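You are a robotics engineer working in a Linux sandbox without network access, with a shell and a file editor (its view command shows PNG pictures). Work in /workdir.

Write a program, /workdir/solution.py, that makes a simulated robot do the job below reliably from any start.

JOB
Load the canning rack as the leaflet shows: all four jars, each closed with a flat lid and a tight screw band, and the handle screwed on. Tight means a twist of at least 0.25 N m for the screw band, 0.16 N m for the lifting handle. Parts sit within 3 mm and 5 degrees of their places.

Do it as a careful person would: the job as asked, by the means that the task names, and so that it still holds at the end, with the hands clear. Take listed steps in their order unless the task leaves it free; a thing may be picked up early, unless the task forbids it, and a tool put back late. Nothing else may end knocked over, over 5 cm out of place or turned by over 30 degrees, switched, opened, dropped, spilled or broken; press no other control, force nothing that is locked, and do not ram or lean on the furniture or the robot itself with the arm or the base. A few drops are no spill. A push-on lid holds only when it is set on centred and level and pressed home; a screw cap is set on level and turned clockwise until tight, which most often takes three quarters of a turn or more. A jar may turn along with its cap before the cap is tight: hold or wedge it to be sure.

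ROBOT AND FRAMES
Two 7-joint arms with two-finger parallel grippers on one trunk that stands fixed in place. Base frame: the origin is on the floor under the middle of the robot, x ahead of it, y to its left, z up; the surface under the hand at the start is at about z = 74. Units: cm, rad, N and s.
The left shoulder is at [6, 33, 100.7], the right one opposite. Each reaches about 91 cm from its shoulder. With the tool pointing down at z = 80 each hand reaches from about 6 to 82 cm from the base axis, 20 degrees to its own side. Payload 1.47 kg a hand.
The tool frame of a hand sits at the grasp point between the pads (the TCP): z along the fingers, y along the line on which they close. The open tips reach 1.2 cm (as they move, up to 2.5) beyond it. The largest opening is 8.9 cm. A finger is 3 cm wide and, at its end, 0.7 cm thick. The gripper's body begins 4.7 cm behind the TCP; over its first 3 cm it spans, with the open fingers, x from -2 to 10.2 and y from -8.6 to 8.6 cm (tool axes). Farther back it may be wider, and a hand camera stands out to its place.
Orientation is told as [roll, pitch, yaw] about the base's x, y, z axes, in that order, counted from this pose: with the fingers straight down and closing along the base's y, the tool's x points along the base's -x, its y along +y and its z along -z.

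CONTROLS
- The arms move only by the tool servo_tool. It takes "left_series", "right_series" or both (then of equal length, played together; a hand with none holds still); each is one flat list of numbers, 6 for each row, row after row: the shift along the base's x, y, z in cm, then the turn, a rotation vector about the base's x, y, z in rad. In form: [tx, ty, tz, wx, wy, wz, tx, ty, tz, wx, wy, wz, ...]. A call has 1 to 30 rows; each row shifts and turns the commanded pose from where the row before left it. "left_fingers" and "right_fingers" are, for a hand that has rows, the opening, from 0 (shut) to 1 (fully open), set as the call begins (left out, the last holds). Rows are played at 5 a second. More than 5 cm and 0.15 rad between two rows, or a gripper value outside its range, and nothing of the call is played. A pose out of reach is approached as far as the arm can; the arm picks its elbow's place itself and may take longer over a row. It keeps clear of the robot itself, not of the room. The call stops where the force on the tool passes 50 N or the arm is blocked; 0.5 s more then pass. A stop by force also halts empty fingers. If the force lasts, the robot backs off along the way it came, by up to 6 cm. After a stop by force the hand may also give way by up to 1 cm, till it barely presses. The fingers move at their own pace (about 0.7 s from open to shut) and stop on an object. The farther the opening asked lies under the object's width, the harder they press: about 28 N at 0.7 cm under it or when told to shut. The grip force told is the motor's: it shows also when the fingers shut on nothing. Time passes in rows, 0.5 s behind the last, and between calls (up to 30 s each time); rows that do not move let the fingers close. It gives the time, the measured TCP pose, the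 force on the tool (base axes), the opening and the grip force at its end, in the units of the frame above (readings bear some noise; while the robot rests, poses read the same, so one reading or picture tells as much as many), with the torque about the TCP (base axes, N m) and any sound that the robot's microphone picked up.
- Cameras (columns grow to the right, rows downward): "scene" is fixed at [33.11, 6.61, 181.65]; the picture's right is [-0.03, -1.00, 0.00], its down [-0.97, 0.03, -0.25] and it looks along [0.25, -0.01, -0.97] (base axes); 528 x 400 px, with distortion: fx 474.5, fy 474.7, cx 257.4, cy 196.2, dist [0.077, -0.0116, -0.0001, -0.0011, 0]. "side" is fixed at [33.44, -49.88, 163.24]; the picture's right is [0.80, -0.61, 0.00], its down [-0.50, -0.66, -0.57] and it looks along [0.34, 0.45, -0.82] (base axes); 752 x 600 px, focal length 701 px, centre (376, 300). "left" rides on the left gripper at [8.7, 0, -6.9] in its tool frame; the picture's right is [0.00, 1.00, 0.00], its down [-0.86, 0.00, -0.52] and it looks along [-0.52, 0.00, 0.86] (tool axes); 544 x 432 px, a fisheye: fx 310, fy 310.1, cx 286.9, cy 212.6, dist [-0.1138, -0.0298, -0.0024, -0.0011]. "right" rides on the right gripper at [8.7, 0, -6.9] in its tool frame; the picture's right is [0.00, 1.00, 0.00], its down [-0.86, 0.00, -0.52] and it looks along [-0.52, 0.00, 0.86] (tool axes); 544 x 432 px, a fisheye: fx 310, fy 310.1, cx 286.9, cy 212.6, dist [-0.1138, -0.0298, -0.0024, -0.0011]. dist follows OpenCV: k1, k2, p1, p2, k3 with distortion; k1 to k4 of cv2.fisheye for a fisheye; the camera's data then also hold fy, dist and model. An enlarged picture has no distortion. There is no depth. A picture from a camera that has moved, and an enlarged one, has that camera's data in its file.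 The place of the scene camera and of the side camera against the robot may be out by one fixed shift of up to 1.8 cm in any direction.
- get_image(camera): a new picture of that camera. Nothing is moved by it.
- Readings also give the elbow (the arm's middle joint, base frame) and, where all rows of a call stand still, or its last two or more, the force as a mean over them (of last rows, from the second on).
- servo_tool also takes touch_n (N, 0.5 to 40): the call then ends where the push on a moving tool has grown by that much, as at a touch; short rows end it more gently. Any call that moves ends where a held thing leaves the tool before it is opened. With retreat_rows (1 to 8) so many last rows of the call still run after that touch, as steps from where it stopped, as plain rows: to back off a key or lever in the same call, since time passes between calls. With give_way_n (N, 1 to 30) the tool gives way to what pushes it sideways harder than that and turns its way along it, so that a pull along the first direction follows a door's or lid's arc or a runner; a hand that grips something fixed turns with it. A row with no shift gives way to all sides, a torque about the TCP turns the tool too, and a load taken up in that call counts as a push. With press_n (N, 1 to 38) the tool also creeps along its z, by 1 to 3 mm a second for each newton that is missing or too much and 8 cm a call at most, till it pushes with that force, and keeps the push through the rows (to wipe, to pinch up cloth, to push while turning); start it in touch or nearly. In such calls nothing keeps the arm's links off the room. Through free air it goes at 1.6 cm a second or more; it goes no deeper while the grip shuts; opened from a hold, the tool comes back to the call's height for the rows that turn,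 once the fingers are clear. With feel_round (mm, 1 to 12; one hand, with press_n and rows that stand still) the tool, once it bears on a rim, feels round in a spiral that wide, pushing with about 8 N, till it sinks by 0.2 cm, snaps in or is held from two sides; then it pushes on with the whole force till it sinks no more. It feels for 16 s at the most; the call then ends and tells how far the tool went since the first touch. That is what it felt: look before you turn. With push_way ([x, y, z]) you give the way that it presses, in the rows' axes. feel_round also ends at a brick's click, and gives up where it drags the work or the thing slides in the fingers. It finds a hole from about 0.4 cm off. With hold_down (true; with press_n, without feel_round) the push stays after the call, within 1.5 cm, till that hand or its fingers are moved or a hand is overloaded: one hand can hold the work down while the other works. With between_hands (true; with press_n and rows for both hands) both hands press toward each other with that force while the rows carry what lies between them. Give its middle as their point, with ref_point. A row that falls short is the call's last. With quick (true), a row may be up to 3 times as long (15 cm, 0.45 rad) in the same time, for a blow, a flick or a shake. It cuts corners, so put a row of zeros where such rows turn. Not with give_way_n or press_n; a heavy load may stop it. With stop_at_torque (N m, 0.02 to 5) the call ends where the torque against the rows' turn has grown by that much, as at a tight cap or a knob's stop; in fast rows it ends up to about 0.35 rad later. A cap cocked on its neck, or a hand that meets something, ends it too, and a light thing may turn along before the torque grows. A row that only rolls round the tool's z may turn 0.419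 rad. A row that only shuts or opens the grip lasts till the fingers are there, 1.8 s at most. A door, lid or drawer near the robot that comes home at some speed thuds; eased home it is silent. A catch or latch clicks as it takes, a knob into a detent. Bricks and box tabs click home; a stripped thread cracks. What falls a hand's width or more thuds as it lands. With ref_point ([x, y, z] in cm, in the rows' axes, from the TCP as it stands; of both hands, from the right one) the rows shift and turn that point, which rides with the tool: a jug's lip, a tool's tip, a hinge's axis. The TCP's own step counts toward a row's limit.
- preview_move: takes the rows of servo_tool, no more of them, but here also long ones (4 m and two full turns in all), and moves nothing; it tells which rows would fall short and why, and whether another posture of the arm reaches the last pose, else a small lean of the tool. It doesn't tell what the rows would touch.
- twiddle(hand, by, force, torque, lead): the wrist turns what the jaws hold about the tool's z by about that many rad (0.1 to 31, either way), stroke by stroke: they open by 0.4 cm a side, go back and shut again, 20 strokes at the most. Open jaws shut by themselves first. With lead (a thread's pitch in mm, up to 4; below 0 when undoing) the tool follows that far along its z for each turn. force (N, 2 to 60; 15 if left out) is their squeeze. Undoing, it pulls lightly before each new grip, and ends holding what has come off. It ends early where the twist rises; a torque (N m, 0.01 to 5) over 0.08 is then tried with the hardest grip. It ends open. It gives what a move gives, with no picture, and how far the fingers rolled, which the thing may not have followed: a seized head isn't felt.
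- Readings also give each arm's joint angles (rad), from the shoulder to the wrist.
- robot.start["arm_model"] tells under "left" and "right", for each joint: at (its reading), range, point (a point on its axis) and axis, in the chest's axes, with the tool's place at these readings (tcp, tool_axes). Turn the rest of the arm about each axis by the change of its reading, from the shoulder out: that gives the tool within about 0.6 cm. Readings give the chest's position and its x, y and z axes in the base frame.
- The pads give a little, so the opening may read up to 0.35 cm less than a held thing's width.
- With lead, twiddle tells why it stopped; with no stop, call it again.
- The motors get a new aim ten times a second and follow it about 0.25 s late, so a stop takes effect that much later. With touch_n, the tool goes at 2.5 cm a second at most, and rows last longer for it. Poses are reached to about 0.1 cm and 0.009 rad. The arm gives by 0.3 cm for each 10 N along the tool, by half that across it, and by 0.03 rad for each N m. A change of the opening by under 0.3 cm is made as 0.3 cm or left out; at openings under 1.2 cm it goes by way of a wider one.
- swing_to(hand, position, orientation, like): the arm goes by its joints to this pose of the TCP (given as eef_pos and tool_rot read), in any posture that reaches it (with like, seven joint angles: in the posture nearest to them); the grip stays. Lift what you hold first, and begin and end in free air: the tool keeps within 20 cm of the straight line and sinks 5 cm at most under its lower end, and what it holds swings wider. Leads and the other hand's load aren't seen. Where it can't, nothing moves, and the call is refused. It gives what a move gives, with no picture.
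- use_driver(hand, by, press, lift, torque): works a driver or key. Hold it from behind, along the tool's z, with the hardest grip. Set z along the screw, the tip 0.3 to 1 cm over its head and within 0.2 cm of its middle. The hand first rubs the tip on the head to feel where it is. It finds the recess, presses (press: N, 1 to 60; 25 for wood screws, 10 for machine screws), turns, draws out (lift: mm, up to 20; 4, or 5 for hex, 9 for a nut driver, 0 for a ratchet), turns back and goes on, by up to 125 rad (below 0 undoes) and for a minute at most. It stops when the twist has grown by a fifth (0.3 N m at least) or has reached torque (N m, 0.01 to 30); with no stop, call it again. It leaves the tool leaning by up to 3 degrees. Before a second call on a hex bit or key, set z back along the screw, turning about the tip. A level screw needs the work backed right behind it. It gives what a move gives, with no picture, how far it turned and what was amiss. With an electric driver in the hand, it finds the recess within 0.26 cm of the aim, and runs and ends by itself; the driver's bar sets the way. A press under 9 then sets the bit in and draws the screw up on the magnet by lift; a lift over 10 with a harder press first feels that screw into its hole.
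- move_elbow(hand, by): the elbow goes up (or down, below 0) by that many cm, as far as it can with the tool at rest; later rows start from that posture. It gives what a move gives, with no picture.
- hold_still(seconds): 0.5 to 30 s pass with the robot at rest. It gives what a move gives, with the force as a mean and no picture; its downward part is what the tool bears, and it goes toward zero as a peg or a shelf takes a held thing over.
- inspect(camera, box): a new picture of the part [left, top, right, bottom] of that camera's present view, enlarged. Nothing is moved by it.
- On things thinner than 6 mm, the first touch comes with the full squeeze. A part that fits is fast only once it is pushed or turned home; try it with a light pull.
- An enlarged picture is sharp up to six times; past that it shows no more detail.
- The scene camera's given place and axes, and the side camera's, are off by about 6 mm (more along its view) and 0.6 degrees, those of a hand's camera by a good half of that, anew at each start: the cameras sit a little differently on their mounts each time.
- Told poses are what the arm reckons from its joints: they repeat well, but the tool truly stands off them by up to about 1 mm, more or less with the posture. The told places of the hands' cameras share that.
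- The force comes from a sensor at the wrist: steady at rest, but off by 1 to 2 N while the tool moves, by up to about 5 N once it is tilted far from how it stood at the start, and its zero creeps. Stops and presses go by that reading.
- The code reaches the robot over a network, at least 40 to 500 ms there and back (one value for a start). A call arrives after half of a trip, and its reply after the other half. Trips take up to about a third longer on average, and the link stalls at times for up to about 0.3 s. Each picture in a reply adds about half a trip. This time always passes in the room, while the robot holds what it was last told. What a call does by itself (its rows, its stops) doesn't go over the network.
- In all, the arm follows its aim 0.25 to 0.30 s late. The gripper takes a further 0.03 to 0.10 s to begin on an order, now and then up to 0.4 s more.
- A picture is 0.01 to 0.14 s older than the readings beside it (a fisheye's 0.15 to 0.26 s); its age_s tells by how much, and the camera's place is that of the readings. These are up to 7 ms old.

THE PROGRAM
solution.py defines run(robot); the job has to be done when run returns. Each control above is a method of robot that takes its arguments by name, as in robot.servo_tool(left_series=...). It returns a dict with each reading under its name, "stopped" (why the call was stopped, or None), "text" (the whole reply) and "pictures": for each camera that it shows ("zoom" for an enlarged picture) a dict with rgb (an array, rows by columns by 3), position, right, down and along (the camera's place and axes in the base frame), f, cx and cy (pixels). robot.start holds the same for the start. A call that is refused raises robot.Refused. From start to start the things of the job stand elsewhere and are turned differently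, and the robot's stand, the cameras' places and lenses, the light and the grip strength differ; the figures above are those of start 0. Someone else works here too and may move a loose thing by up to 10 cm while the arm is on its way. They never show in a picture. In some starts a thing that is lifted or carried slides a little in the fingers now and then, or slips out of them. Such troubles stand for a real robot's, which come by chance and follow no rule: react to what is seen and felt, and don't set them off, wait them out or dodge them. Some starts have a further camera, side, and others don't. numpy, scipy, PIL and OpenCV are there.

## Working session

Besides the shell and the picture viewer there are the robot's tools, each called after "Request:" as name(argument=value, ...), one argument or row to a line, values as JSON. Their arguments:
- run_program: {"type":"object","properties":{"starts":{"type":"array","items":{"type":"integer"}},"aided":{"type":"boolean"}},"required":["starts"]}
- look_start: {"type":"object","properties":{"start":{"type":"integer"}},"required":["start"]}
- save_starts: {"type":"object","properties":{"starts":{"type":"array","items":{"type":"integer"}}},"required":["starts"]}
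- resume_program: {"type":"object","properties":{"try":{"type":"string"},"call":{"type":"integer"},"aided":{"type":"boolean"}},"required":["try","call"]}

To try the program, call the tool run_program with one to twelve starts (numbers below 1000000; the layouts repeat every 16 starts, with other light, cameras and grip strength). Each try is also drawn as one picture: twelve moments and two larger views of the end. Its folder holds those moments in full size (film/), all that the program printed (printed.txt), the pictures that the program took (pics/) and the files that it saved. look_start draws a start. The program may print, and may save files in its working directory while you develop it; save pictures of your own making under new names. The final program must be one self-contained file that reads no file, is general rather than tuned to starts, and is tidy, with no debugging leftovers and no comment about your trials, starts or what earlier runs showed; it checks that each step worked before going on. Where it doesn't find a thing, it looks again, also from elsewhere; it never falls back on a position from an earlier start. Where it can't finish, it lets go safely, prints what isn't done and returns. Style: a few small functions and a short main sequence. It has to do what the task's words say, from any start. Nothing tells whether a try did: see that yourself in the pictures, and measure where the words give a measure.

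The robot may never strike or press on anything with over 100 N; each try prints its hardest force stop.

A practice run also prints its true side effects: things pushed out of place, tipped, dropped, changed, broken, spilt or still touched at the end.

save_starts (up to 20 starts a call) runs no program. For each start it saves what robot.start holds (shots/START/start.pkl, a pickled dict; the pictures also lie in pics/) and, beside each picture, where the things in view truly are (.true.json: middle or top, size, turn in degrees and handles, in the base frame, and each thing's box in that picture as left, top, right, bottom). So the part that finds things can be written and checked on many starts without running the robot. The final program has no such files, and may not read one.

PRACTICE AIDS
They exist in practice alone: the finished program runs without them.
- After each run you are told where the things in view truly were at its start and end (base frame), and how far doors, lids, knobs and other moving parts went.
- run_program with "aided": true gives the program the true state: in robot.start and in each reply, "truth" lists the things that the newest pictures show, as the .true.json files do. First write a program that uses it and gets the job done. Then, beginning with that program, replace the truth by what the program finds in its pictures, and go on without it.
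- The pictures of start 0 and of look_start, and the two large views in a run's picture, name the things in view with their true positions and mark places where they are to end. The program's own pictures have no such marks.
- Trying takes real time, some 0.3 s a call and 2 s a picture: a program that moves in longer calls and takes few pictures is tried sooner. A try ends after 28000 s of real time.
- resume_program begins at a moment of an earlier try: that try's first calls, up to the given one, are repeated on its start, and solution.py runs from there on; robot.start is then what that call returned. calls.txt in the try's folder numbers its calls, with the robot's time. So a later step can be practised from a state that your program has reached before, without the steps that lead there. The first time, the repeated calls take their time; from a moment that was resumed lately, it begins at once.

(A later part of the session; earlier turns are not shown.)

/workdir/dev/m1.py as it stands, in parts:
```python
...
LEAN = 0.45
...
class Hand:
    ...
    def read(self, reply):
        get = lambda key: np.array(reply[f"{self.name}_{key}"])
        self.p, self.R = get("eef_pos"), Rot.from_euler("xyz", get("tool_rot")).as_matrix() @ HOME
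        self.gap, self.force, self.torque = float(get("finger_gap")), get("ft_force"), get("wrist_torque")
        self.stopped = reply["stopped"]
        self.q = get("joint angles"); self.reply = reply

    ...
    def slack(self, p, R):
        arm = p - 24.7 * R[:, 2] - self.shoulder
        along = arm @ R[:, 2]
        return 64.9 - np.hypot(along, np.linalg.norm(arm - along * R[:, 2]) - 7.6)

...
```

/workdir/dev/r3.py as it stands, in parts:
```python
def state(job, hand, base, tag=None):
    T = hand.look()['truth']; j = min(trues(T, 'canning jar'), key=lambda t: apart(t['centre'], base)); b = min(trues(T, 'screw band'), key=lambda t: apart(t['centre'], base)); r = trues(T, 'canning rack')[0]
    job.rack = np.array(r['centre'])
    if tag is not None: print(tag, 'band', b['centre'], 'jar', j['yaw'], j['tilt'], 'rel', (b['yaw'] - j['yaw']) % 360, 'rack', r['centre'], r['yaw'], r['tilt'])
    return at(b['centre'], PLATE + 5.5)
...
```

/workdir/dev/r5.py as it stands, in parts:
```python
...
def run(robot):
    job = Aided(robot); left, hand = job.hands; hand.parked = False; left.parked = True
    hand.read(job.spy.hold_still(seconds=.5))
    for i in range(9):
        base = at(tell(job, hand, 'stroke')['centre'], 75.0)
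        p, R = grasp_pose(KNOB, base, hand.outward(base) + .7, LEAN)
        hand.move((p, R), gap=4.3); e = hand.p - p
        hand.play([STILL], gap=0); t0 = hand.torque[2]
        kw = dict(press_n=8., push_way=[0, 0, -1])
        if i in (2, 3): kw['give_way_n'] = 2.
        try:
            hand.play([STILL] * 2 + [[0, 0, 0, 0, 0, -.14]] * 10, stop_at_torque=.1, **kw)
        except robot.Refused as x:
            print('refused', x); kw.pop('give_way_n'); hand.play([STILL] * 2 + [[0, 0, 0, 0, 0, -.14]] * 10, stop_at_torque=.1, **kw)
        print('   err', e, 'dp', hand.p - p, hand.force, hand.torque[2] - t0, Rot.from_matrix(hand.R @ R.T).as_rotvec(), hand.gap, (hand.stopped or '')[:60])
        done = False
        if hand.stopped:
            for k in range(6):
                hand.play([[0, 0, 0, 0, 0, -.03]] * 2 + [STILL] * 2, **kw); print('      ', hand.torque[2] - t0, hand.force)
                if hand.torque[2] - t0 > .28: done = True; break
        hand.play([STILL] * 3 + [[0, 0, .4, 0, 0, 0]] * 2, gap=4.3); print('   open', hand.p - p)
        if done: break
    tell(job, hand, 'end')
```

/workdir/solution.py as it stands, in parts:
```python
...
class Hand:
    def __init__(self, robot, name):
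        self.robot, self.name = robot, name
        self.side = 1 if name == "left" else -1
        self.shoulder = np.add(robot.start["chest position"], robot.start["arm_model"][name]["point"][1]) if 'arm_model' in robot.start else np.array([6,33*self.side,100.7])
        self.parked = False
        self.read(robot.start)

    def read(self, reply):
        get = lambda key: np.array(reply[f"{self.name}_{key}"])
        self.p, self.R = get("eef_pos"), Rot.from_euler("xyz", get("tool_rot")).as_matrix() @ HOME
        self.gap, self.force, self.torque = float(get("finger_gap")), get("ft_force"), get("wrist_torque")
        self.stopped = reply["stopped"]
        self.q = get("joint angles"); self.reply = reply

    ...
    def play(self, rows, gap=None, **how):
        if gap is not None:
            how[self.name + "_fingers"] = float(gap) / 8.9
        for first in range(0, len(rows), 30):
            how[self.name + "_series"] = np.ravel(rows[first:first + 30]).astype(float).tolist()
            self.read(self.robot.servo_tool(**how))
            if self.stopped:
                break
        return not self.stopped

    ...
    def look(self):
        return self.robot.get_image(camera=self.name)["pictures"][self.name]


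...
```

Request:
resume_program(
  try="018_start0",
  call=208,
  aided=true,
)

```text
start 0: the program ran to its end; ended at 449 s after 47 calls; force stops 0; side effects: none; picture: runs/019_start0/film.png
truly, at the start (base frame, cm): canning rack middle [69.5, 8.1, 75.4], turned 105.0 degrees; canning jar middle [70.3, 33.3, 77.3], turned -16.0 degrees; flat lid middle [52.0, 17.0, 76.2], turned -90.0 degrees; canning jar middle [66.4, 25.3, 77.3], turned -177.0 degrees; flat lid middle [52.0, 9.0, 76.2], turned -90.0 degrees; canning jar middle [79.8, 46.5, 77.3], turned 151.0 degrees; flat lid middle [52.0, 1.0, 76.2], turned -90.0 degrees; canning jar middle [86.8, 34.0, 77.3], turned 166.0 degrees; flat lid middle [52.0, -7.0, 76.2], turned -90.0 degrees; screw band middle [61.1, -14.5, 74.7], turned -176.0 degrees; screw band middle [80.7, -21.1, 74.7], turned -177.0 degrees; screw band middle [42.1, -3.6, 74.7], turned 98.0 degrees; screw band middle [51.7, -17.6, 74.7], turned 9.0 degrees; lifting handle middle [63.0, -36.6, 75.7], turned 157.0 degrees; lid stand middle [52.0, 5.0, 75.0], turned -90.0 degrees
truly, at the end (base frame, cm): canning rack middle [70.0, 9.4, 75.4], turned 105.0 degrees; canning jar middle [75.8, 6.1, 78.2], turned -37.0 degrees; flat lid middle [73.3, 15.0, 81.5], turned -72.0 degrees; canning jar middle [66.7, 3.5, 78.2], turned 125.0 degrees; flat lid middle [64.3, 12.7, 81.5], turned -69.0 degrees; canning jar middle [73.3, 15.0, 78.2], turned 127.0 degrees; flat lid middle [75.8, 6.1, 81.5], turned -78.0 degrees; canning jar middle [64.3, 12.7, 78.2], turned 147.0 degrees; flat lid middle [66.6, 3.4, 81.5], turned -100.0 degrees; screw band middle [66.7, 3.5, 81.2], turned 80.0 degrees; screw band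 middle [80.7, -21.1, 74.7], turned -177.0 degrees; screw band middle [42.1, -3.6, 74.7], turned 98.0 degrees; screw band middle [51.7, -17.6, 74.7], turned 9.0 degrees; lifting handle middle [70.0, 9.4, 81.8], turned 158.0 degrees; lid stand middle [52.0, 5.0, 75.0], turned -90.0 degrees; leaflet middle [96.5, -2.3, 87.3], turned -88.0 degrees
stroke [([69.5, 9.2, 82.0], 157.0, 0), ([69.5, 9.2, 75.4], 106.0, 0)] rel 51.0 2
   err [ 0.02  0.04 -0.06] dp [-0.06  0.21 -0.08] [-2.1 -1.8  8.6] 0.04 [ 0.    0.   -1.39] 2.95 
   open [-0.03  0.02 -0.14]
stroke [([69.5, 9.2, 81.9], 76.0, 0), ([69.5, 9.2, 75.4], 106.0, 0)] rel 330.0 7
   err [ 0.02 -0.03 -0.03] dp [-0.07  0.23  0.  ] [-2.7 -1.6  8.3] 0.060000000000000005 [ 0.   0.  -1.4] 2.95 
   open [ 0.01 -0.02 -0.04]
stroke [([69.6, 9.2, 81.9], -3.0, 0), ([69.6, 9.2, 75.4], 106.0, 0)] rel 251.0 12
   err [-0.01 -0.05 -0.05] dp [-0.2   0.24 -0.06] [1.8 2.1 8.8] 0.06 [ 0.01 -0.   -1.39] 2.88 
   open [-0.26 -0.18 -0.24]
stroke [([69.7, 9.3, 81.9], -82.0, 0), ([69.7, 9.3, 75.4], 105.0, 0)] rel 173.0 17
   err [ 0.02  0.06 -0.02] dp [-0.09  0.15  0.02] [0.1 0.6 7.7] 0.039999999999999994 [ 0.01  0.01 -1.39] 2.95 
   open [-0.17 -0.07 -0.09]
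stroke [([69.7, 9.3, 81.9], -163.0, 0), ([69.7, 9.3, 75.4], 105.0, 0)] rel 92.0 22
   err [ 0.   -0.02 -0.03] dp [-0.06  0.2  -0.05] [-5.  -2.2  9.4] 0.03 [ 0.  -0.  -1.4] 2.95 
   open [ 0.01  0.02 -0.19]
stroke [([69.7, 9.3, 81.9], 117.0, 0), ([69.7, 9.3, 75.4], 105.0, 0)] rel 12.0 27
   err [ 0.07 -0.06  0.15] dp [-0.07  0.26  0.12] [-3.3 -0.4  7.4] 0.09000000000000001 [ 0.01 -0.   -1.39] 2.88 
   open [ 0.01 -0.12  0.04]
stroke [([69.8, 9.3, 81.8], 38.0, 0), ([69.8, 9.3, 75.4], 105.0, 0)] rel 293.0 32
   err [0.06 0.   0.13] dp [-0.09  0.28  0.1 ] [-4.3 -1.9  9.9] 0.03 [-0.   0.  -1.4] 2.95 
   open [ 0.02 -0.05  0.04]
stroke [([69.8, 9.4, 81.8], -43.0, 0), ([69.8, 9.4, 75.4], 105.0, 0)] rel 212.0 37
   err [ 0.04 -0.01  0.05] dp [-0.04  0.17 -0.01] [-0.9 -1.1  8.4] 0.08 [ 0.01 -0.   -1.4 ] 2.95 
   open [ 0.   -0.05 -0.04]
stroke [([69.9, 9.4, 81.8], -122.0, 0), ([69.9, 9.4, 75.4], 105.0, 0)] rel 133.0 42
   err [ 0.05 -0.05  0.04] dp [-0.08  0.2   0.01] [-5.2 -1.2  9.2] 0.030000000000000006 [ 0.01 -0.   -1.4 ] 2.88 
   open [ 0.07 -0.05 -0.01]
end [([70.0, 9.4, 81.8], 158.0, 0), ([70.0, 9.4, 75.4], 105.0, 0)] rel 53.0 47
```

```bash
cd /workdir; d=$(ls -d runs/* | tail -1); head -14 $d/printed.txt | cut -c1-200
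```

```text
stroke [([69.5, 9.2, 82.0], 157.0, 0), ([69.5, 9.2, 75.4], 106.0, 0)] rel 51.0 2
   err [ 0.02  0.04 -0.06] dp [-0.06  0.21 -0.08] [-2.1 -1.8  8.6] 0.04 [ 0.    0.   -1.39] 2.95 
   open [-0.03  0.02 -0.14]
stroke [([69.5, 9.2, 81.9], 76.0, 0), ([69.5, 9.2, 75.4], 106.0, 0)] rel 330.0 7
   err [ 0.02 -0.03 -0.03] dp [-0.07  0.23  0.  ] [-2.7 -1.6  8.3] 0.060000000000000005 [ 0.   0.  -1.4] 2.95 
   open [ 0.01 -0.02 -0.04]
stroke [([69.6, 9.2, 81.9], -3.0, 0), ([69.6, 9.2, 75.4], 106.0, 0)] rel 251.0 12
   err [-0.01 -0.05 -0.05] dp [-0.2   0.24 -0.06] [1.8 2.1 8.8] 0.06 [ 0.01 -0.   -1.39] 2.88 
   open [-0.26 -0.18 -0.24]
stroke [([69.7, 9.3, 81.9], -82.0, 0), ([69.7, 9.3, 75.4], 105.0, 0)] rel 173.0 17
   err [ 0.02  0.06 -0.02] dp [-0.09  0.15  0.02] [0.1 0.6 7.7] 0.039999999999999994 [ 0.01  0.01 -1.39] 2.95 
   open [-0.17 -0.07 -0.09]
stroke [([69.7, 9.3, 81.9], -163.0, 0), ([69.7, 9.3, 75.4], 105.0, 0)] rel 92.0 22
   err [ 0.   -0.02 -0.03] dp [-0.06  0.2  -0.05] [-5.  -2.2  9.4] 0.03 [ 0.  -0.  -1.4] 2.95 
```

```bash
cd /workdir && tail -1 runs/019_start0/calls.txt; python3 - <<'E'
s=open('dev/r5.py').read()
s=s.replace("+ .7, LEAN)","+ .98, LEAN); print(hand.slack(p, R))").replace("if i in (2, 3): kw","if True: kw").replace("-.14]] * 10","-.14]] * 14").replace("stop_at_torque=.1,","stop_at_torque=.12,").replace("print('      ', hand.torque[2] - t0, hand.force)","print('      ', hand.torque[2] - t0, hand.force, Rot.from_matrix(hand.R @ R.T).as_rotvec())")
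open('dev/r5.py','w').write(s)
E
cat dev/m1.py dev/aid.py dev/r5.py > solution.py
```

```text
255 449.2 s get_image
```

Request:
resume_program(
  try="019_start0",
  call=254,
  aided=true,
)

```text
start 0: the program ran to its end; ended at 536 s after 37 calls; force stops 0; side effects: none; picture: runs/020_start0/film.png
truly, at the start (base frame, cm): canning rack middle [69.5, 8.1, 75.4], turned 105.0 degrees; canning jar middle [70.3, 33.3, 77.3], turned -16.0 degrees; flat lid middle [52.0, 17.0, 76.2], turned -90.0 degrees; canning jar middle [66.4, 25.3, 77.3], turned -177.0 degrees; flat lid middle [52.0, 9.0, 76.2], turned -90.0 degrees; canning jar middle [79.8, 46.5, 77.3], turned 151.0 degrees; flat lid middle [52.0, 1.0, 76.2], turned -90.0 degrees; canning jar middle [86.8, 34.0, 77.3], turned 166.0 degrees; flat lid middle [52.0, -7.0, 76.2], turned -90.0 degrees; screw band middle [61.1, -14.5, 74.7], turned -176.0 degrees; screw band middle [80.7, -21.1, 74.7], turned -177.0 degrees; screw band middle [42.1, -3.6, 74.7], turned 98.0 degrees; screw band middle [51.7, -17.6, 74.7], turned 9.0 degrees; lifting handle middle [63.0, -36.6, 75.7], turned 157.0 degrees; lid stand middle [52.0, 5.0, 75.0], turned -90.0 degrees
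truly, at the end (base frame, cm): canning rack middle [70.2, 9.6, 75.4], turned 105.0 degrees; canning jar middle [76.0, 6.3, 78.2], turned -38.0 degrees; flat lid middle [73.6, 15.1, 81.5], turned -72.0 degrees; canning jar middle [66.9, 3.7, 78.2], turned 125.0 degrees; flat lid middle [64.6, 12.9, 81.5], turned -69.0 degrees; canning jar middle [73.6, 15.2, 78.2], turned 126.0 degrees; flat lid middle [76.0, 6.3, 81.5], turned -79.0 degrees; canning jar middle [64.6, 12.9, 78.2], turned 146.0 degrees; flat lid middle [66.8, 3.7, 81.5], turned -100.0 degrees; screw band middle [66.9, 3.7, 81.2], turned 80.0 degrees; screw band middle [80.7, -21.1, 74.7], turned -177.0 degrees; screw band middle [42.1, -3.6, 74.7], turned 98.0 degrees; screw band middle [51.7, -17.6, 74.7], turned 9.0 degrees; lifting handle middle [70.2, 9.6, 81.6], turned -151.0 degrees; lid stand middle [52.0, 5.0, 75.0], turned -90.0 degrees; leaflet middle [96.5, -2.3, 87.3], turned -88.0 degrees
stroke [([70.0, 9.4, 81.8], 158.0, 0), ([70.0, 9.4, 75.4], 105.0, 0)] rel 53.0 2
0.5206490152102674
   err [-0.03 -0.11 -0.09] dp [-0.24  0.34 -0.15] [2.8 5.3 8.5] 0.1 [ 0.01 -0.   -1.95] 2.92 
   open [-0.26 -0.2  -0.35]
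stroke [([70.0, 9.4, 81.7], 48.0, 0), ([70.0, 9.4, 75.4], 105.0, 0)] rel 303.0 7
0.5206490152102674
   err [ 0.01 -0.08 -0.08] dp [-0.19  0.36 -0.07] [1.2 3.  8.5] 0.09000000000000001 [ 0.01  0.02 -1.95] 2.92 
   open [-0.14 -0.07 -0.24]
stroke [([70.1, 9.5, 81.7], -66.0, 0), ([70.1, 9.5, 75.4], 105.0, 0)] rel 189.0 12
0.3842452829397729
   err [0.09 0.01 0.1 ] dp [-0.06  0.26  0.08] [-0.6  1.1  8.3] 0.060000000000000005 [ 0.02  0.01 -1.96] 2.95 
   open [-0.1  -0.06 -0.04]
stroke [([70.2, 9.5, 81.7], -179.0, 0), ([70.2, 9.5, 75.4], 105.0, 0)] rel 76.0 17
0.3022019985713911
   err [-0.06 -0.08 -0.03] dp [-0.23  0.31 -0.1 ] [-1.4  1.2  8.4] 0.09000000000000001 [ 0.01  0.01 -1.96] 3.0 
   open [-0.2  -0.04 -0.07]
stroke [([70.2, 9.5, 81.6], 70.0, 0), ([70.2, 9.5, 75.4], 105.0, 0)] rel 325.0 22
0.3022019985713911
   err [-0.02 -0.07 -0.1 ] dp [-0.25  0.37 -0.18] [1.4 2.8 8. ] 0.08 [ 0.01  0.01 -1.95] 2.92 
   open [-0.12 -0.05 -0.25]
stroke [([70.3, 9.6, 81.6], -40.0, 0), ([70.3, 9.6, 75.4], 105.0, 0)] rel 215.0 27
0.1657932809756062
   err [-0.11  0.03  0.09] dp [-0.17  0.17  0.07] [1.  0.7 0. ] 0.0 [ 0.01  0.   -1.63] 2.92 stopped in row 15 (right hand): the torque grew by the amoun
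       0.15 [-1.8 -2.   7.5] [ 0.01  0.   -1.68]
       0.22 [-0.7 -1.4  8.2] [ 0.01  0.   -1.74]
       0.25 [-1.3 -1.9  8.5] [ 0.01  0.   -1.79]
       0.27 [-1.7 -2.1  7.5] [ 0.01  0.   -1.85]
       0.30000000000000004 [-0.5 -1.4  7.1] [ 0.01  0.   -1.9 ]
   open [-0.25  0.1   0.17]
end [([70.2, 9.6, 81.6], -151.0, 0), ([70.2, 9.6, 75.4], 105.0, 0)] rel 104.0 37
```

```bash
cd /workdir && cat > dev/head.py <<'E'
"""Load the canning rack: four jars, four flat lids, four screw bands, then the lifting handle."""
from collections import namedtuple

import cv2
import numpy as np
from scipy.ndimage import map_coordinates, maximum_filter
from scipy.optimize import least_squares
from scipy.spatial.transform import Rotation as Rot

TABLE = 74.0
PLATE = TABLE + 0.9            # top of the rack's plate
JAR_TOP = PLATE + 6.6          # mouth of a jar that stands in its cup
TRAVEL = TABLE + 13.5          # height at which an empty hand clears the jars
LEAN = 0.45                    # the fingers lean outward: more reach, and the camera looks down
CAMERA = np.array([8.7, 0.0, -6.9])
HOME = np.diag([-1.0, 1.0, -1.0])
UP = np.array([0.0, 0.0, 1.0])
STILL = [0.0] * 6

# bite: height of the fingertips over the part's underside; wide, shut: finger openings;
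# rest: height of its underside on the rack before it is screwed; over: the same just before it is lowered
Part = namedtuple("Part", "name width height bite wide shut rest over")
JAR = Part("canning jar", 5.55, 6.6, 2.9, 7.4, 0.0, PLATE, PLATE + 2.8)
LID = Part("flat lid", 4.45, 0.4, -0.55, 6.0, 4.15, JAR_TOP - 0.2, JAR_TOP + 1.4)
BAND = Part("screw band", 5.3, 1.4, 0.2, 6.8, 0.0, JAR_TOP - 0.5, JAR_TOP + 1.6)
HANDLE = Part("lifting handle", 2.95, 13.3, 10.4, 4.8, 0.0, PLATE + 0.45, PLATE + 2.6)


class Trouble(Exception):
    """A step did not work."""


# ---------------------------------------------------------------- geometry

def turn(axis, angle):
    return Rot.from_rotvec(np.asarray(axis, float) * angle).as_matrix()


def way(heading):
    return np.array([np.cos(heading), np.sin(heading), 0.0])


def bearing(v):
    return np.arctan2(v[1], v[0])


def apart(a, b):
    return np.hypot(a[0] - b[0], a[1] - b[1])


def at(p, z):
    return np.array([p[0], p[1], z], float)


def line_distance(p, a, b):
    """Distance on the table from the point(s) p to the stretch from a to b."""
    p, a, b = (np.asarray(v)[..., :2] for v in (p, a, b))
    share = np.clip((p - a) @ (b - a) / max((b - a) @ (b - a), 1e-9), 0, 1)
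    return np.linalg.norm(p - a - share[..., None] * (b - a), axis=-1)


def attitude(heading, lean):
    """Tool axes with the camera toward the heading and the fingers leaning that way."""
    return turn(UP, heading) @ turn([0, 1, 0], -lean) @ np.diag([1.0, -1.0, -1.0])


def grasp_pose(part, base, heading, lean=LEAN):
    """Tool pose that puts the low corners of the fingertips beside an upright part."""
    tip = np.interp(part.width, [3, 4.5, 5.4, 7], [2.45, 2.33, 2.2, 1.85])
    ahead = 1.5 * np.cos(lean) - tip * np.sin(lean) - 0.4
    z = max(base[2] + part.bite, TABLE + 0.15) + tip * np.cos(lean) + 1.5 * np.sin(lean)
    return at(base, z) + ahead * way(heading), attitude(heading, lean)


def view_pose(point, z, heading, lean=LEAN):
    """Tool pose at height z with the camera straight above the point."""
    R = attitude(heading, lean)
    return at(point - R @ CAMERA, z), R

E
cat > dev/motion.py <<'E'

# ---------------------------------------------------------------- one arm

class Hand:
    def __init__(self, robot, name):
        self.robot, self.name = robot, name
        self.side = 1 if name == "left" else -1
        self.shoulder = np.add(robot.start["chest position"], robot.start["arm_model"][name]["point"][1])
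        self.mount = np.zeros(6)
        self.parked = False
        self.read(robot.start)

    def read(self, reply):
        def reading(key):
            return np.array(reply[f"{self.name}_{key}"])
        self.p, self.R = reading("eef_pos"), Rot.from_euler("xyz", reading("tool_rot")).as_matrix() @ HOME
        self.gap, self.torque = float(reading("finger_gap")), reading("wrist_torque")
        self.roll = self.side * reading("joint angles")[6]
        self.stopped = reply["stopped"]

    def outward(self, p):
        return bearing(np.subtract(p[:2], self.shoulder[:2]))

    def reaches(self, p, R):
        """True if the wrist stays short of the stretched arm's length."""
        arm = p - 24.7 * R[:, 2] - self.shoulder
        along = arm @ R[:, 2]
        return np.hypot(along, np.linalg.norm(arm - along * R[:, 2]) - 7.6) < 64.2

    def play(self, rows, gap=None, **how):
        """Run rows; True if nothing stopped them."""
        if gap is not None:
            how[self.name + "_fingers"] = float(gap) / 8.9
        for first in range(0, len(rows), 30):
            how[self.name + "_series"] = np.ravel(rows[first:first + 30]).astype(float).tolist()
            self.read(self.robot.servo_tool(**how))
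            if self.stopped:
                break
        return not self.stopped

    def move(self, *poses, step=4.0, **how):
        rows, p, R = [], self.p, self.R
        for p1, R1 in poses:
            row = np.r_[p1 - p, Rot.from_matrix(R1 @ R.T).as_rotvec()]
            count = int(np.ceil(max(np.linalg.norm(row[:3]) / step, np.linalg.norm(row[3:]) / 0.14, 1e-6)))
            rows += [row / count] * count
            p, R = p1, R1
        return self.play(rows + [STILL], **how)

    def swing(self, p, R, roll=0.0):
        like = [-self.side * self.outward(p), 0.1, 0.0, 1.9, 0.0, 1.0, self.side * roll]
        self.read(self.robot.swing_to(hand=self.name, position=p.tolist(), like=[float(q) for q in like],
                                      orientation=Rot.from_matrix(R @ HOME).as_euler("xyz").tolist()))

    def lower(self, depth):
        """Go down gently; True at a touch."""
        return not self.play([[0, 0, -0.2, 0, 0, 0]] * int(np.ceil(max(depth, 0.2) / 0.2)), touch_n=3)

    def press(self, rows, force, **how):
        return self.play(rows, press_n=force, push_way=[0, 0, -1], **how)

    def holds(self, width):
        return abs(self.gap - width) < 0.4

    def look(self):
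        return corrected(self.robot.get_image(camera=self.name)["pictures"][self.name], self.mount)


# ---------------------------------------------------------------- the job

class Job:
    def __init__(self, robot):
        self.robot = robot
        self.hands = Hand(robot, "left"), Hand(robot, "right")
        self.floor = TRAVEL
        self.loose = {JAR: [], LID: [], BAND: [], HANDLE: []}
        self.fitted = {JAR: [], LID: [], BAND: [], HANDLE: []}
        self.rack = self.yaw = self.stand = None

    # ---- getting about

    def nearest_hand(self, p):
        return min(self.hands, key=lambda hand: apart(hand.shoulder, p))

    def place_of(self, part, cup):
        offset = 0 if part is HANDLE else 6.55 * way(self.yaw + np.pi / 4 + cup * np.pi / 2)
        return at(self.rack + offset, part.rest)

    def park(self, hand):
        if hand.parked:
            return
        if hand.p[2] < TABLE + 22:
            back = hand.p - 6 * way(hand.outward(hand.p)) * (apart(hand.p, hand.shoulder) > 50)
            hand.move((at(hand.p, max(hand.p[2], self.floor)), hand.R), (at(back, TABLE + 25), hand.R))
        hand.swing(np.array([42.0, 48.0 * hand.side, TABLE + 32]), attitude(0.3 * hand.side, LEAN))
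        hand.parked = True

    def make_room(self, hand):
        self.park(self.hands[hand is self.hands[0]])
        hand.parked = False

    def travel(self, hand, p, R, gap=None):
        """Take the empty hand to a pose, over everything on the table."""
        self.make_room(hand)
        if not hand.move((at(hand.p, max(hand.p[2], min(self.floor, p[2]))), hand.R), (p, R), gap=gap):
            raise Trouble(f"the {hand.name} hand's way was blocked")

    def view(self, hand, part, base, heading=None, lean=LEAN):
        """Look straight down on a part; returns where it is, or None."""
        heading = hand.outward(base) if heading is None else heading
        self.travel(hand, *view_pose(base, max(self.floor, base[2] + part.height + 5), heading, lean), part.wide)
        return self.find(hand.look(), part, base)

    def free_spot(self, start, giver, taker):
        """A clear place on the table that both hands reach with ease."""
        grid = np.mgrid[36:77:2.0, -44:45:2.0].reshape(2, -1).T

        def distance(p):
            return np.linalg.norm(grid - p[:2], axis=1)
        room = [distance(self.rack) - 11, line_distance(grid, *self.stand) - 1]
        room += [distance(p) - 1 for things in self.loose.values() for p in things if apart(p, start) > 1]
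        strain = [9 - np.min(room, axis=0), distance(taker.shoulder) - 74, distance(giver.shoulder) - 74, 52 - distance(giver.shoulder)]
        return at(grid[np.argmin(distance(start) + 30 * np.maximum(strain, 0).sum(axis=0))], TABLE)

    # ---- picking and placing upright parts

    def lean_for(self, hand, part, *bases):
        for lean in (LEAN, 0.55, 0.65, 0.8):
            poses = [grasp_pose(part, base, hand.outward(base), lean) for base in bases]
            if all(hand.reaches(p + rise * UP, R) for p, R in poses for rise in (0, 4)):
                return lean
        return None

    def heading_for(self, hand, part, base, lean):
        """The heading near outward that keeps the fingers off the neighbours."""
        others = [(p, kind.width / 2) for kind, things in self.loose.items() for p in things
                  if apart(p, base) > 2 and p[2] + kind.height > base[2] + part.bite]

        def merit(offset):
            p, R = grasp_pose(part, base, hand.outward(base) + offset, lean)
            fingers = [p + side * R[:, 1] * (part.wide / 2 + 0.6) for side in (1, -1)]
            room = min([apart(finger, q) - radius for finger in fingers for q, radius in others] + [3.0])
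            return room - 0.3 * abs(offset) - 9 * (not hand.reaches(p + 2 * UP, R))
        return hand.outward(base) + max(np.arange(-0.75, 0.8, 0.25), key=merit)

    def grip(self, hand, part, base, heading, lean=LEAN):
        """Come down on a part that was just viewed and close on it."""
        p, R = grasp_pose(part, base, heading, lean)
        hand.move((at(p, base[2] + part.height + 3.6), R))
        if hand.move((p, R), step=0.5, touch_n=8):
            hand.play([STILL], gap=part.shut)
            if hand.holds(part.width):
                return True
        self.let_go(hand, part)
        return False

    def let_go(self, hand, part):
        hand.play([STILL] * 3 + [[0, 0, 1.5, 0, 0, 0]] * 2, gap=part.width + 1.3)

    def pick(self, hand, part, base, lean):
        """Take a loose part; returns where its underside is in the tool frame, or None."""
        for _ in range(3):
            heading = self.heading_for(hand, part, base, lean)
            seen = self.view(hand, part, base, heading, lean)
            if seen is None:
                break
            shift, base[:] = apart(seen, base), seen
            if shift < 2.5:
                if self.grip(hand, part, base, heading, lean):
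                    return hand.R.T @ (base - hand.p) * [1, 0, 1]
                break
        return None

    def carry(self, hand, part, hold, goal, R):
        """Bring the held part's underside to the goal, as low as the things on the way allow."""
        start = hand.p + hand.R @ hold
        tall = [p for p in self.loose[JAR] if apart(p, start) > 2] + [self.place_of(JAR, cup) for cup in self.fitted[JAR]]
        blocked = any(line_distance(p, start, goal) < 7.5 for p in tall)
        z = max(JAR_TOP + 1.6 if blocked else TABLE + 3.7, goal[2], start[2] + 1)
        lift = hand.p + (z - start[2]) * UP
        hand.move((lift, hand.R), (at(goal, z) - R @ hold, R), (goal - R @ hold, R), step=3.0)
        return not hand.stopped and hand.holds(part.width)

    def relay(self, part, base, taker):
        """Set a part down where the taker can fetch it."""
        giver = self.nearest_hand(base)
        spot = self.free_spot(base, giver, taker)
        lean = self.lean_for(giver, part, base, spot) or 0.8
        hold = self.pick(giver, part, base, lean)
        if hold is None or not self.carry(giver, part, hold, spot + 1.5 * UP, attitude(giver.outward(spot), lean)):
            return False
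        giver.lower(2.2)
        self.let_go(giver, part)
        base[:] = spot
        return True

    def seat(self, hand, part, cup, hold, lean):
        """Line the held part up with its place by sight and lower it; returns that place, or None."""
        goal = self.place_of(part, cup)
        R = attitude(hand.outward(goal), lean)
        under = {LID: JAR, BAND: LID}.get(part)
        aside = at(R @ (hold - CAMERA), 0) if under else 0
        for _ in range(4):
            if not self.carry(hand, part, hold, at(goal, part.over) + aside, R):
                return None
            picture = hand.look()
            self.find_rack(picture)
            goal = self.place_of(part, cup)
            if under:
                goal = self.find(picture, under, self.place_of(under, cup))
            held = self.find_held(picture, part, hand.p + hand.R @ hold)
            if held is None or goal is None:
                return None
            hold = hand.R.T @ (held - hand.p)
            hand.move((at(goal, part.over) - R @ hold, R), step=2.0)
            hand.lower(part.over - part.rest + 0.5)
            high = (hand.p + hand.R @ hold)[2] - part.rest
            self.debug('high', high)
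            if high > 0.4 and part is BAND:
                hand.press([STILL] * 5, 6, feel_round=3)
                high = (hand.p + hand.R @ hold)[2] - part.rest
                self.debug('felt', high)
            if high < (0.8 if part is LID else 0.4):
                return at(goal, part.rest)
        return None

    def install(self, part, cup):
        """Put one part on its place in the rack."""
        for _ in range(7):
            if not self.loose[part]:
                self.search(part)
            goal = self.place_of(part, cup)
            base = min(self.loose[part], key=lambda p: apart(p, goal))
            able = [hand for hand in self.hands if self.lean_for(hand, part, base, goal)]
            self.debug(part.name, base, goal, [h.name for h in able])
            if not able:
                if not self.relay(part, base, self.nearest_hand(goal)):
                    self.loose[part] = []
                continue
            hand = min(able, key=lambda h: max(apart(h.shoulder, base), apart(h.shoulder, goal)))
            lean = self.lean_for(hand, part, base, goal)
            hold = self.pick(hand, part, base, lean)
            self.loose[part] = [p for p in self.loose[part] if p is not base]
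            if hold is not None:
                goal = self.seat(hand, part, cup, hold, lean)
                self.let_go(hand, part)
                seen = None if goal is None else self.view(hand, part, goal, lean=lean)
                self.debug('result', None if seen is None else seen - goal)
                if seen is not None and apart(seen, goal) < 0.3:
                    self.fitted[part].append(cup)
                    return
            self.loose[part] = []
        raise Trouble(f"a {part.name} could not be put in its place")

    # ---- screwing

    def regrip(self, hand, part, cup, offset):
        """Grip a part on its thread, turned back from outward by the offset; returns its axis."""
        base = self.place_of(part, cup)
        heading = hand.outward(base) + offset
        for _ in range(3):
            self.travel(hand, *view_pose(base, max(self.floor, base[2] + part.height + 5), heading), part.wide)
            picture = hand.look()
            self.find_rack(picture)
            seen = self.find(picture, part, self.place_of(part, cup))
            if seen is not None and self.grip(hand, part, at(seen, part.rest - 0.55), heading):
                return seen
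            base = self.place_of(part, cup)
        raise Trouble(f"the {part.name} could not be gripped on its thread")

    def stroke(self, hand, part, cup, limit):
        """One clockwise stroke, as long as the arm's reach allows; returns its angle and the torque's zero."""
        base = self.place_of(part, cup)
        half = next((half for half in (1.4, 1.2, 1.0, 0.8, 0.6) if all(
            hand.reaches(*grasp_pose(part, base + UP, hand.outward(base) + side * half)) for side in (1, -1))), 0.45)
        self.regrip(hand, part, cup, half)
        zero, before = hand.torque, hand.R
        count = int(np.ceil(2 * half / 0.14))
        hand.press([STILL] * 2 + [[0, 0, 0, 0, 0, -2 * half / count]] * count, 9, give_way_n=2, stop_at_torque=limit)
        angle = np.linalg.norm(Rot.from_matrix(hand.R @ before.T).as_rotvec())
        self.debug('stroke', half, angle, hand.torque - zero, bool(hand.stopped))
        return angle, zero

    def wedge(self, hand, cup, tilt):
        """Tip the jar by its band till it wedges in its cup and twist; returns the highest twist."""
        base = self.regrip(hand, BAND, cup, 0.25)
        zero = hand.torque
        across = way(hand.outward(base) + np.pi / 2)
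        toward = across if across @ (base - self.rack) > 0 else -across
        hinge, pivot = np.cross(UP, toward), at(base, PLATE + 1.0) + 2.65 * toward
        hand.press([STILL] * 3 + [np.r_[0, 0, 0, hinge * tilt / 7]] * 7, 9, ref_point=(pivot - hand.p).tolist())
        twists = []
        while len(twists) < 8 and max(twists, default=0) < 0.37 and not hand.stopped:
            more = 0.005 * hinge * (tilt < 0.33)
            tilt += 2 * np.linalg.norm(more)
            axis = turn(hinge, tilt) @ UP
            hand.press([np.r_[np.cross(more, hand.p - pivot), more - 0.035 * axis]] * 2 + [STILL] * 2, 9)
            twists.append((hand.torque - zero) @ axis)
        self.debug('wedge', np.array(twists), hand.p - base)
        hand.press([np.r_[0, 0, 0, -hinge * tilt / 6]] * 6 + [STILL] * 2, 5, ref_point=(pivot - hand.p).tolist())
        self.let_go(hand, BAND)
        return max(twists, default=0)

    def tighten_band(self, cup):
        hand = self.nearest_hand(self.place_of(BAND, cup))
        turned = 0
        while turned < 1.35 * 2 * np.pi:
            turned += max(self.stroke(hand, BAND, cup, 0.25)[0], 0.7)
            self.let_go(hand, BAND)
        if not any(self.wedge(hand, cup, 0.28) > 0.33 for _ in range(8)):
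            raise Trouble("a screw band did not get tight")

    def tighten_handle(self):
        hand = self.nearest_hand(self.rack)
        for _ in range(40):
            zero, twist = self.stroke(hand, HANDLE, 0, 0.15)[1], 0
            for _ in range(7 if hand.stopped else 0):
                hand.press([[0, 0, 0, 0, 0, -0.03]] * 2 + [STILL] * 2, 9)
                twist = (hand.torque - zero)[2]
                self.debug('twist', twist)
                if twist > 0.25:
                    break
            self.let_go(hand, HANDLE)
            if twist > 0.25:
                return
        raise Trouble("the handle did not get tight")

    # ---- the lying handle

    def rod_grips(self, hand, knob, foot):
        """Poses on the rod: first the one from which the handle can be stood up, then far-reaching ones."""
        heading, middle = bearing(knob - foot), (knob + foot) / 2
        grips = [(knob - 4.2 * way(heading), attitude(heading, -LEAN))]
        out = hand.outward(middle)
        along = heading if np.cos(heading - out) > 0 else heading + np.pi
        for lean in (0.0, 0.15, 0.3):
            grips.append((middle - 1.5 * way(along), turn(way(out - np.pi / 2), lean) @ attitude(along, 0)))
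        grips += [(middle - 1.5 * way(along), attitude(along, lean)) for lean in (0.5, 0.8)]
        poses = []
        for point, R in grips:
            drop = -2.45 * R[2, 2] + 1.5 * abs(R[2, 0]) + 2.2 * abs(R[2, 1])
            z = TABLE + 0.35 + drop
            poses.append((at(point, TABLE + 1.7) + R[:, 2] * (z - TABLE - 1.7) / R[2, 2], R))
        return poses

    def stand_handle(self):
        """Pick the lying handle up by its rod and stand it on its foot."""
        ends = None
        for _ in range(7):
            ends = ends or self.search_handle()
            hand = self.nearest_hand(ends[0])
            self.make_room(hand)
            grips = self.rod_grips(hand, *ends)
            kind = next((k for k, (p, R) in enumerate(grips) if hand.reaches(p, R) and hand.reaches(p + 5 * UP, R)), len(grips) - 1)
            p, R = grips[kind]
            self.debug('handle', ends, kind, hand.name)
            above = at(p - 3 * way(hand.outward(p)), TABLE + 17)
            hand.move((at(hand.p, max(hand.p[2], TABLE + 20)), hand.R))
            hand.swing(above + 5 * UP, R, (bearing(R[:, 0]) - hand.outward(p) + np.pi) % (2 * np.pi) - np.pi)
            hand.move((above - 3 * UP, R), gap=3.0)
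            before, ends = ends, self.find_handle(hand.look(), ends)
            if ends is None or max(apart(a, b) for a, b in zip(before, ends)) > 2.5:
                continue
            p, R = self.rod_grips(hand, *ends)[kind]
            hand.move((p + 4 * UP, R))
            if hand.move((p, R), step=0.5, touch_n=8):
                hand.play([STILL], gap=0)
            knob, foot = ends
            taker = self.nearest_hand(self.rack)
            if not hand.holds(1.0):
                ends = None
            elif kind:
                shift = (apart(knob, hand.shoulder) - 56) * -way(hand.outward(knob))
                hand.move((hand.p + 2.5 * UP, R), (hand.p + 2.5 * UP + shift, R), (hand.p + UP + shift, R), step=3.0)
                hand.lower(1.4)
                ends = (knob + shift, foot + shift) if hand.holds(1.0) else None
            else:
                spot = self.free_spot(knob, hand, taker)
                hold = hand.R.T @ (at(foot, TABLE + 1.9) - hand.p)
                out, upright = hand.outward(spot), attitude(hand.outward(spot), np.pi / 2 - LEAN + 0.03)
                half = attitude(hand.outward(hand.p) + hand.roll / 2, -LEAN)
                hand.move((at(hand.p, TABLE + 13), R), (at(hand.p, TABLE + 13), half), (at(spot, TABLE + 13), attitude(out, -LEAN)),
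                          (spot + 2.5 * UP - upright @ hold, upright), step=3.0)
                ends = None
                if hand.holds(1.0):
                    hand.lower(4.0)
                    hand.play([STILL], gap=5.5)
                    back = hand.p - 7 * way(out) + 2 * UP
                    hand.move((back, upright), (at(back, TABLE + 20), attitude(out, LEAN)), step=2.0)
                    self.floor = TABLE + 19
                    seen = self.view(hand, HANDLE, spot)
                    self.debug('stood', seen, spot)
                    if seen is not None:
                        self.loose[HANDLE] = [seen]
                        return
            hand.play([STILL] * 3 + [[0, 0, 3, 0, 0, 0]] * 2, gap=3.0)
        raise Trouble("the handle could not be stood up")

    def calibration_views(self, hand):
        out = hand.outward(self.rack)
        point = self.rack - max(apart(self.rack, hand.shoulder) - 68, 3) * way(out)
        pictures = []
        for offset in (-0.9, 0.0, 0.9):
            self.travel(hand, *view_pose(point + 4 * offset * way(out + np.pi / 2), TRAVEL + 1, out + offset), 8.9)
            pictures.append(hand.look())
        return pictures
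E
cat > dev/aid.py <<'E'

import pickle, time
np.set_printoptions(precision=2, suppress=True, linewidth=200)
class Spy:
    def __init__(s, robot):
        s.r = robot; s.start = dict(robot.start); s.Refused = robot.Refused; s.n = 0; s.log = []; s.state = dict(robot.start); s.hard = ''
        s.start.setdefault('arm_model', {h: {'point': [0, [6, y, 0]]} for h, y in (('left', 33), ('right', -33))})
    def __getattr__(s, name):
        def f(**k):
            r = getattr(s.r, name)(**k); s.n += 1; s.state.update(r)
            for line in r['text'].split('\n'):
                if any(x in line for x in ('reach', 'heard', 'sound', 'thud', 'click', 'crack', 'left the tool', 'blocked', 'passed', 'joint limit')) or (line.startswith('hardest') and line != s.hard):
                    print('   !!', s.n, name, line[:200])
                if line.startswith('hardest'): s.hard = line
            for p in r.get('pictures', {}).values():
                p['truth'] = r.get('truth'); p['n'] = s.n; p['cam'] = k.get('camera'); p['use'] = []
                p['state'] = {a: b for a, b in s.state.items() if a.startswith(('left', 'right'))}
                q = dict(p); q['rgb'] = cv2.imencode('.png', p['rgb'])[1]; s.log.append(q)
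            return r
        return f
    def save(s): pickle.dump(s.log, open('log.pkl', 'wb'))
def trues(T, name): return [t for t in T if t['name'] == name]
def base_of(t, part): return np.array(t['centre']) - UP * part.height / 2
E
cat > dev/truthjob.py <<'E'

def corrected(p, m): return p
class Aided(Job):
    def __init__(s, robot):
        s.spy = Spy(robot); super().__init__(s.spy)
    def debug(s, *a): print(s.spy.n, *a)
    def tag(s, picture, what, *a): picture['use'].append((what,) + a)
    def find(s, picture, part, guess):
        s.tag(picture, 'find', part.name, np.array(guess))
        c = [t for t in trues(picture['truth'], part.name) if apart(t['centre'], guess) < 12]
        if not c: return None
        t = min(c, key=lambda t: apart(t['centre'], guess))
        if t['tilt'] > 3: print('   tilted', t['centre'], t['tilt'])
        return base_of(t, part)
    def find_held(s, picture, part, guess):
        s.tag(picture, 'held', part.name, np.array(guess))
        t = min(trues(picture['truth'], part.name), key=lambda t: np.linalg.norm(base_of(t, part) - guess))
        if t['tilt'] > 2 or np.linalg.norm(base_of(t, part) - guess) > .3: print('   slid', base_of(t, part) - guess, t['tilt'])
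        return base_of(t, part)
    def find_rack(s, picture):
        s.tag(picture, 'rack')
        t = trues(picture['truth'], 'canning rack')[0]; s.rack = at(t['centre'], PLATE); s.yaw = np.radians(t['yaw'])
    def scene(s):
        for h in s.hands: s.park(h)
        p = s.spy.get_image(camera='scene')['pictures']['scene']; s.tag(p, 'survey'); return p
    def search(s, part):
        T = s.scene()['truth']
        s.loose[part] = [base_of(t, part) for t in trues(T, part.name) if all(apart(t['centre'], s.place_of(part, c)) > 1 for c in s.fitted[part])]
        print('search', [(t['centre'], t['tilt']) for t in trues(T, part.name)])
    def ends(s, T):
        t = trues(T, 'lifting handle')
        if not t: return None
        t = t[0]; c = np.array(t['centre']); d = s.hdir
        if np.cos(np.radians(t['yaw']) - bearing(d)) > .9: d = way(np.radians(t['yaw']))
        return c + 5.15 * d, c - 6.65 * d
    def search_handle(s): return s.ends(s.scene()['truth'])
    def find_handle(s, picture, ends): s.tag(picture, 'handle', ends); return s.ends(picture['truth'])
    def survey(s):
        p = s.scene(); T = p['truth']; s.find_rack(p)
        for part in (JAR, LID, BAND): s.loose[part] = [base_of(t, part) for t in trues(T, part.name)]
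        t = trues(T, 'lid stand')[0]; d = 16 * way(np.radians(t['yaw'])); s.stand = t['centre'] + d, t['centre'] - d
        s.hdir = way(np.radians(trues(T, 'lifting handle')[0]['yaw']))
        for h in s.hands[::-1]:
            s.travel(h, np.array([50., 20 * h.side, TABLE + 32]), attitude(0, .55), 8.9); s.tag(h.look(), 'survey')
            for p in s.calibration_views(h): s.tag(p, 'calib')

def run(robot):
    job = Aided(robot)
    try:
        job.survey()
        order = sorted(range(4), key=lambda i: -apart(job.place_of(JAR, i), np.mean(job.loose[JAR], 0)))
        for i in order: job.install(JAR, i)
        for i in order: job.install(LID, i)
        for i in order:
            job.install(BAND, i); job.tighten_band(i)
        job.stand_handle(); job.install(HANDLE, 0); job.tighten_handle()
        job.scene()
        print('DONE', job.spy.n)
    except Exception as e:
        import traceback; print('FAILED', traceback.format_exc()[-600:])
    finally:
        job.spy.save()
E
cat dev/head.py dev/motion.py dev/aid.py dev/truthjob.py > solution.py; python3 -c "import solution"
```

```text
(no output)
```

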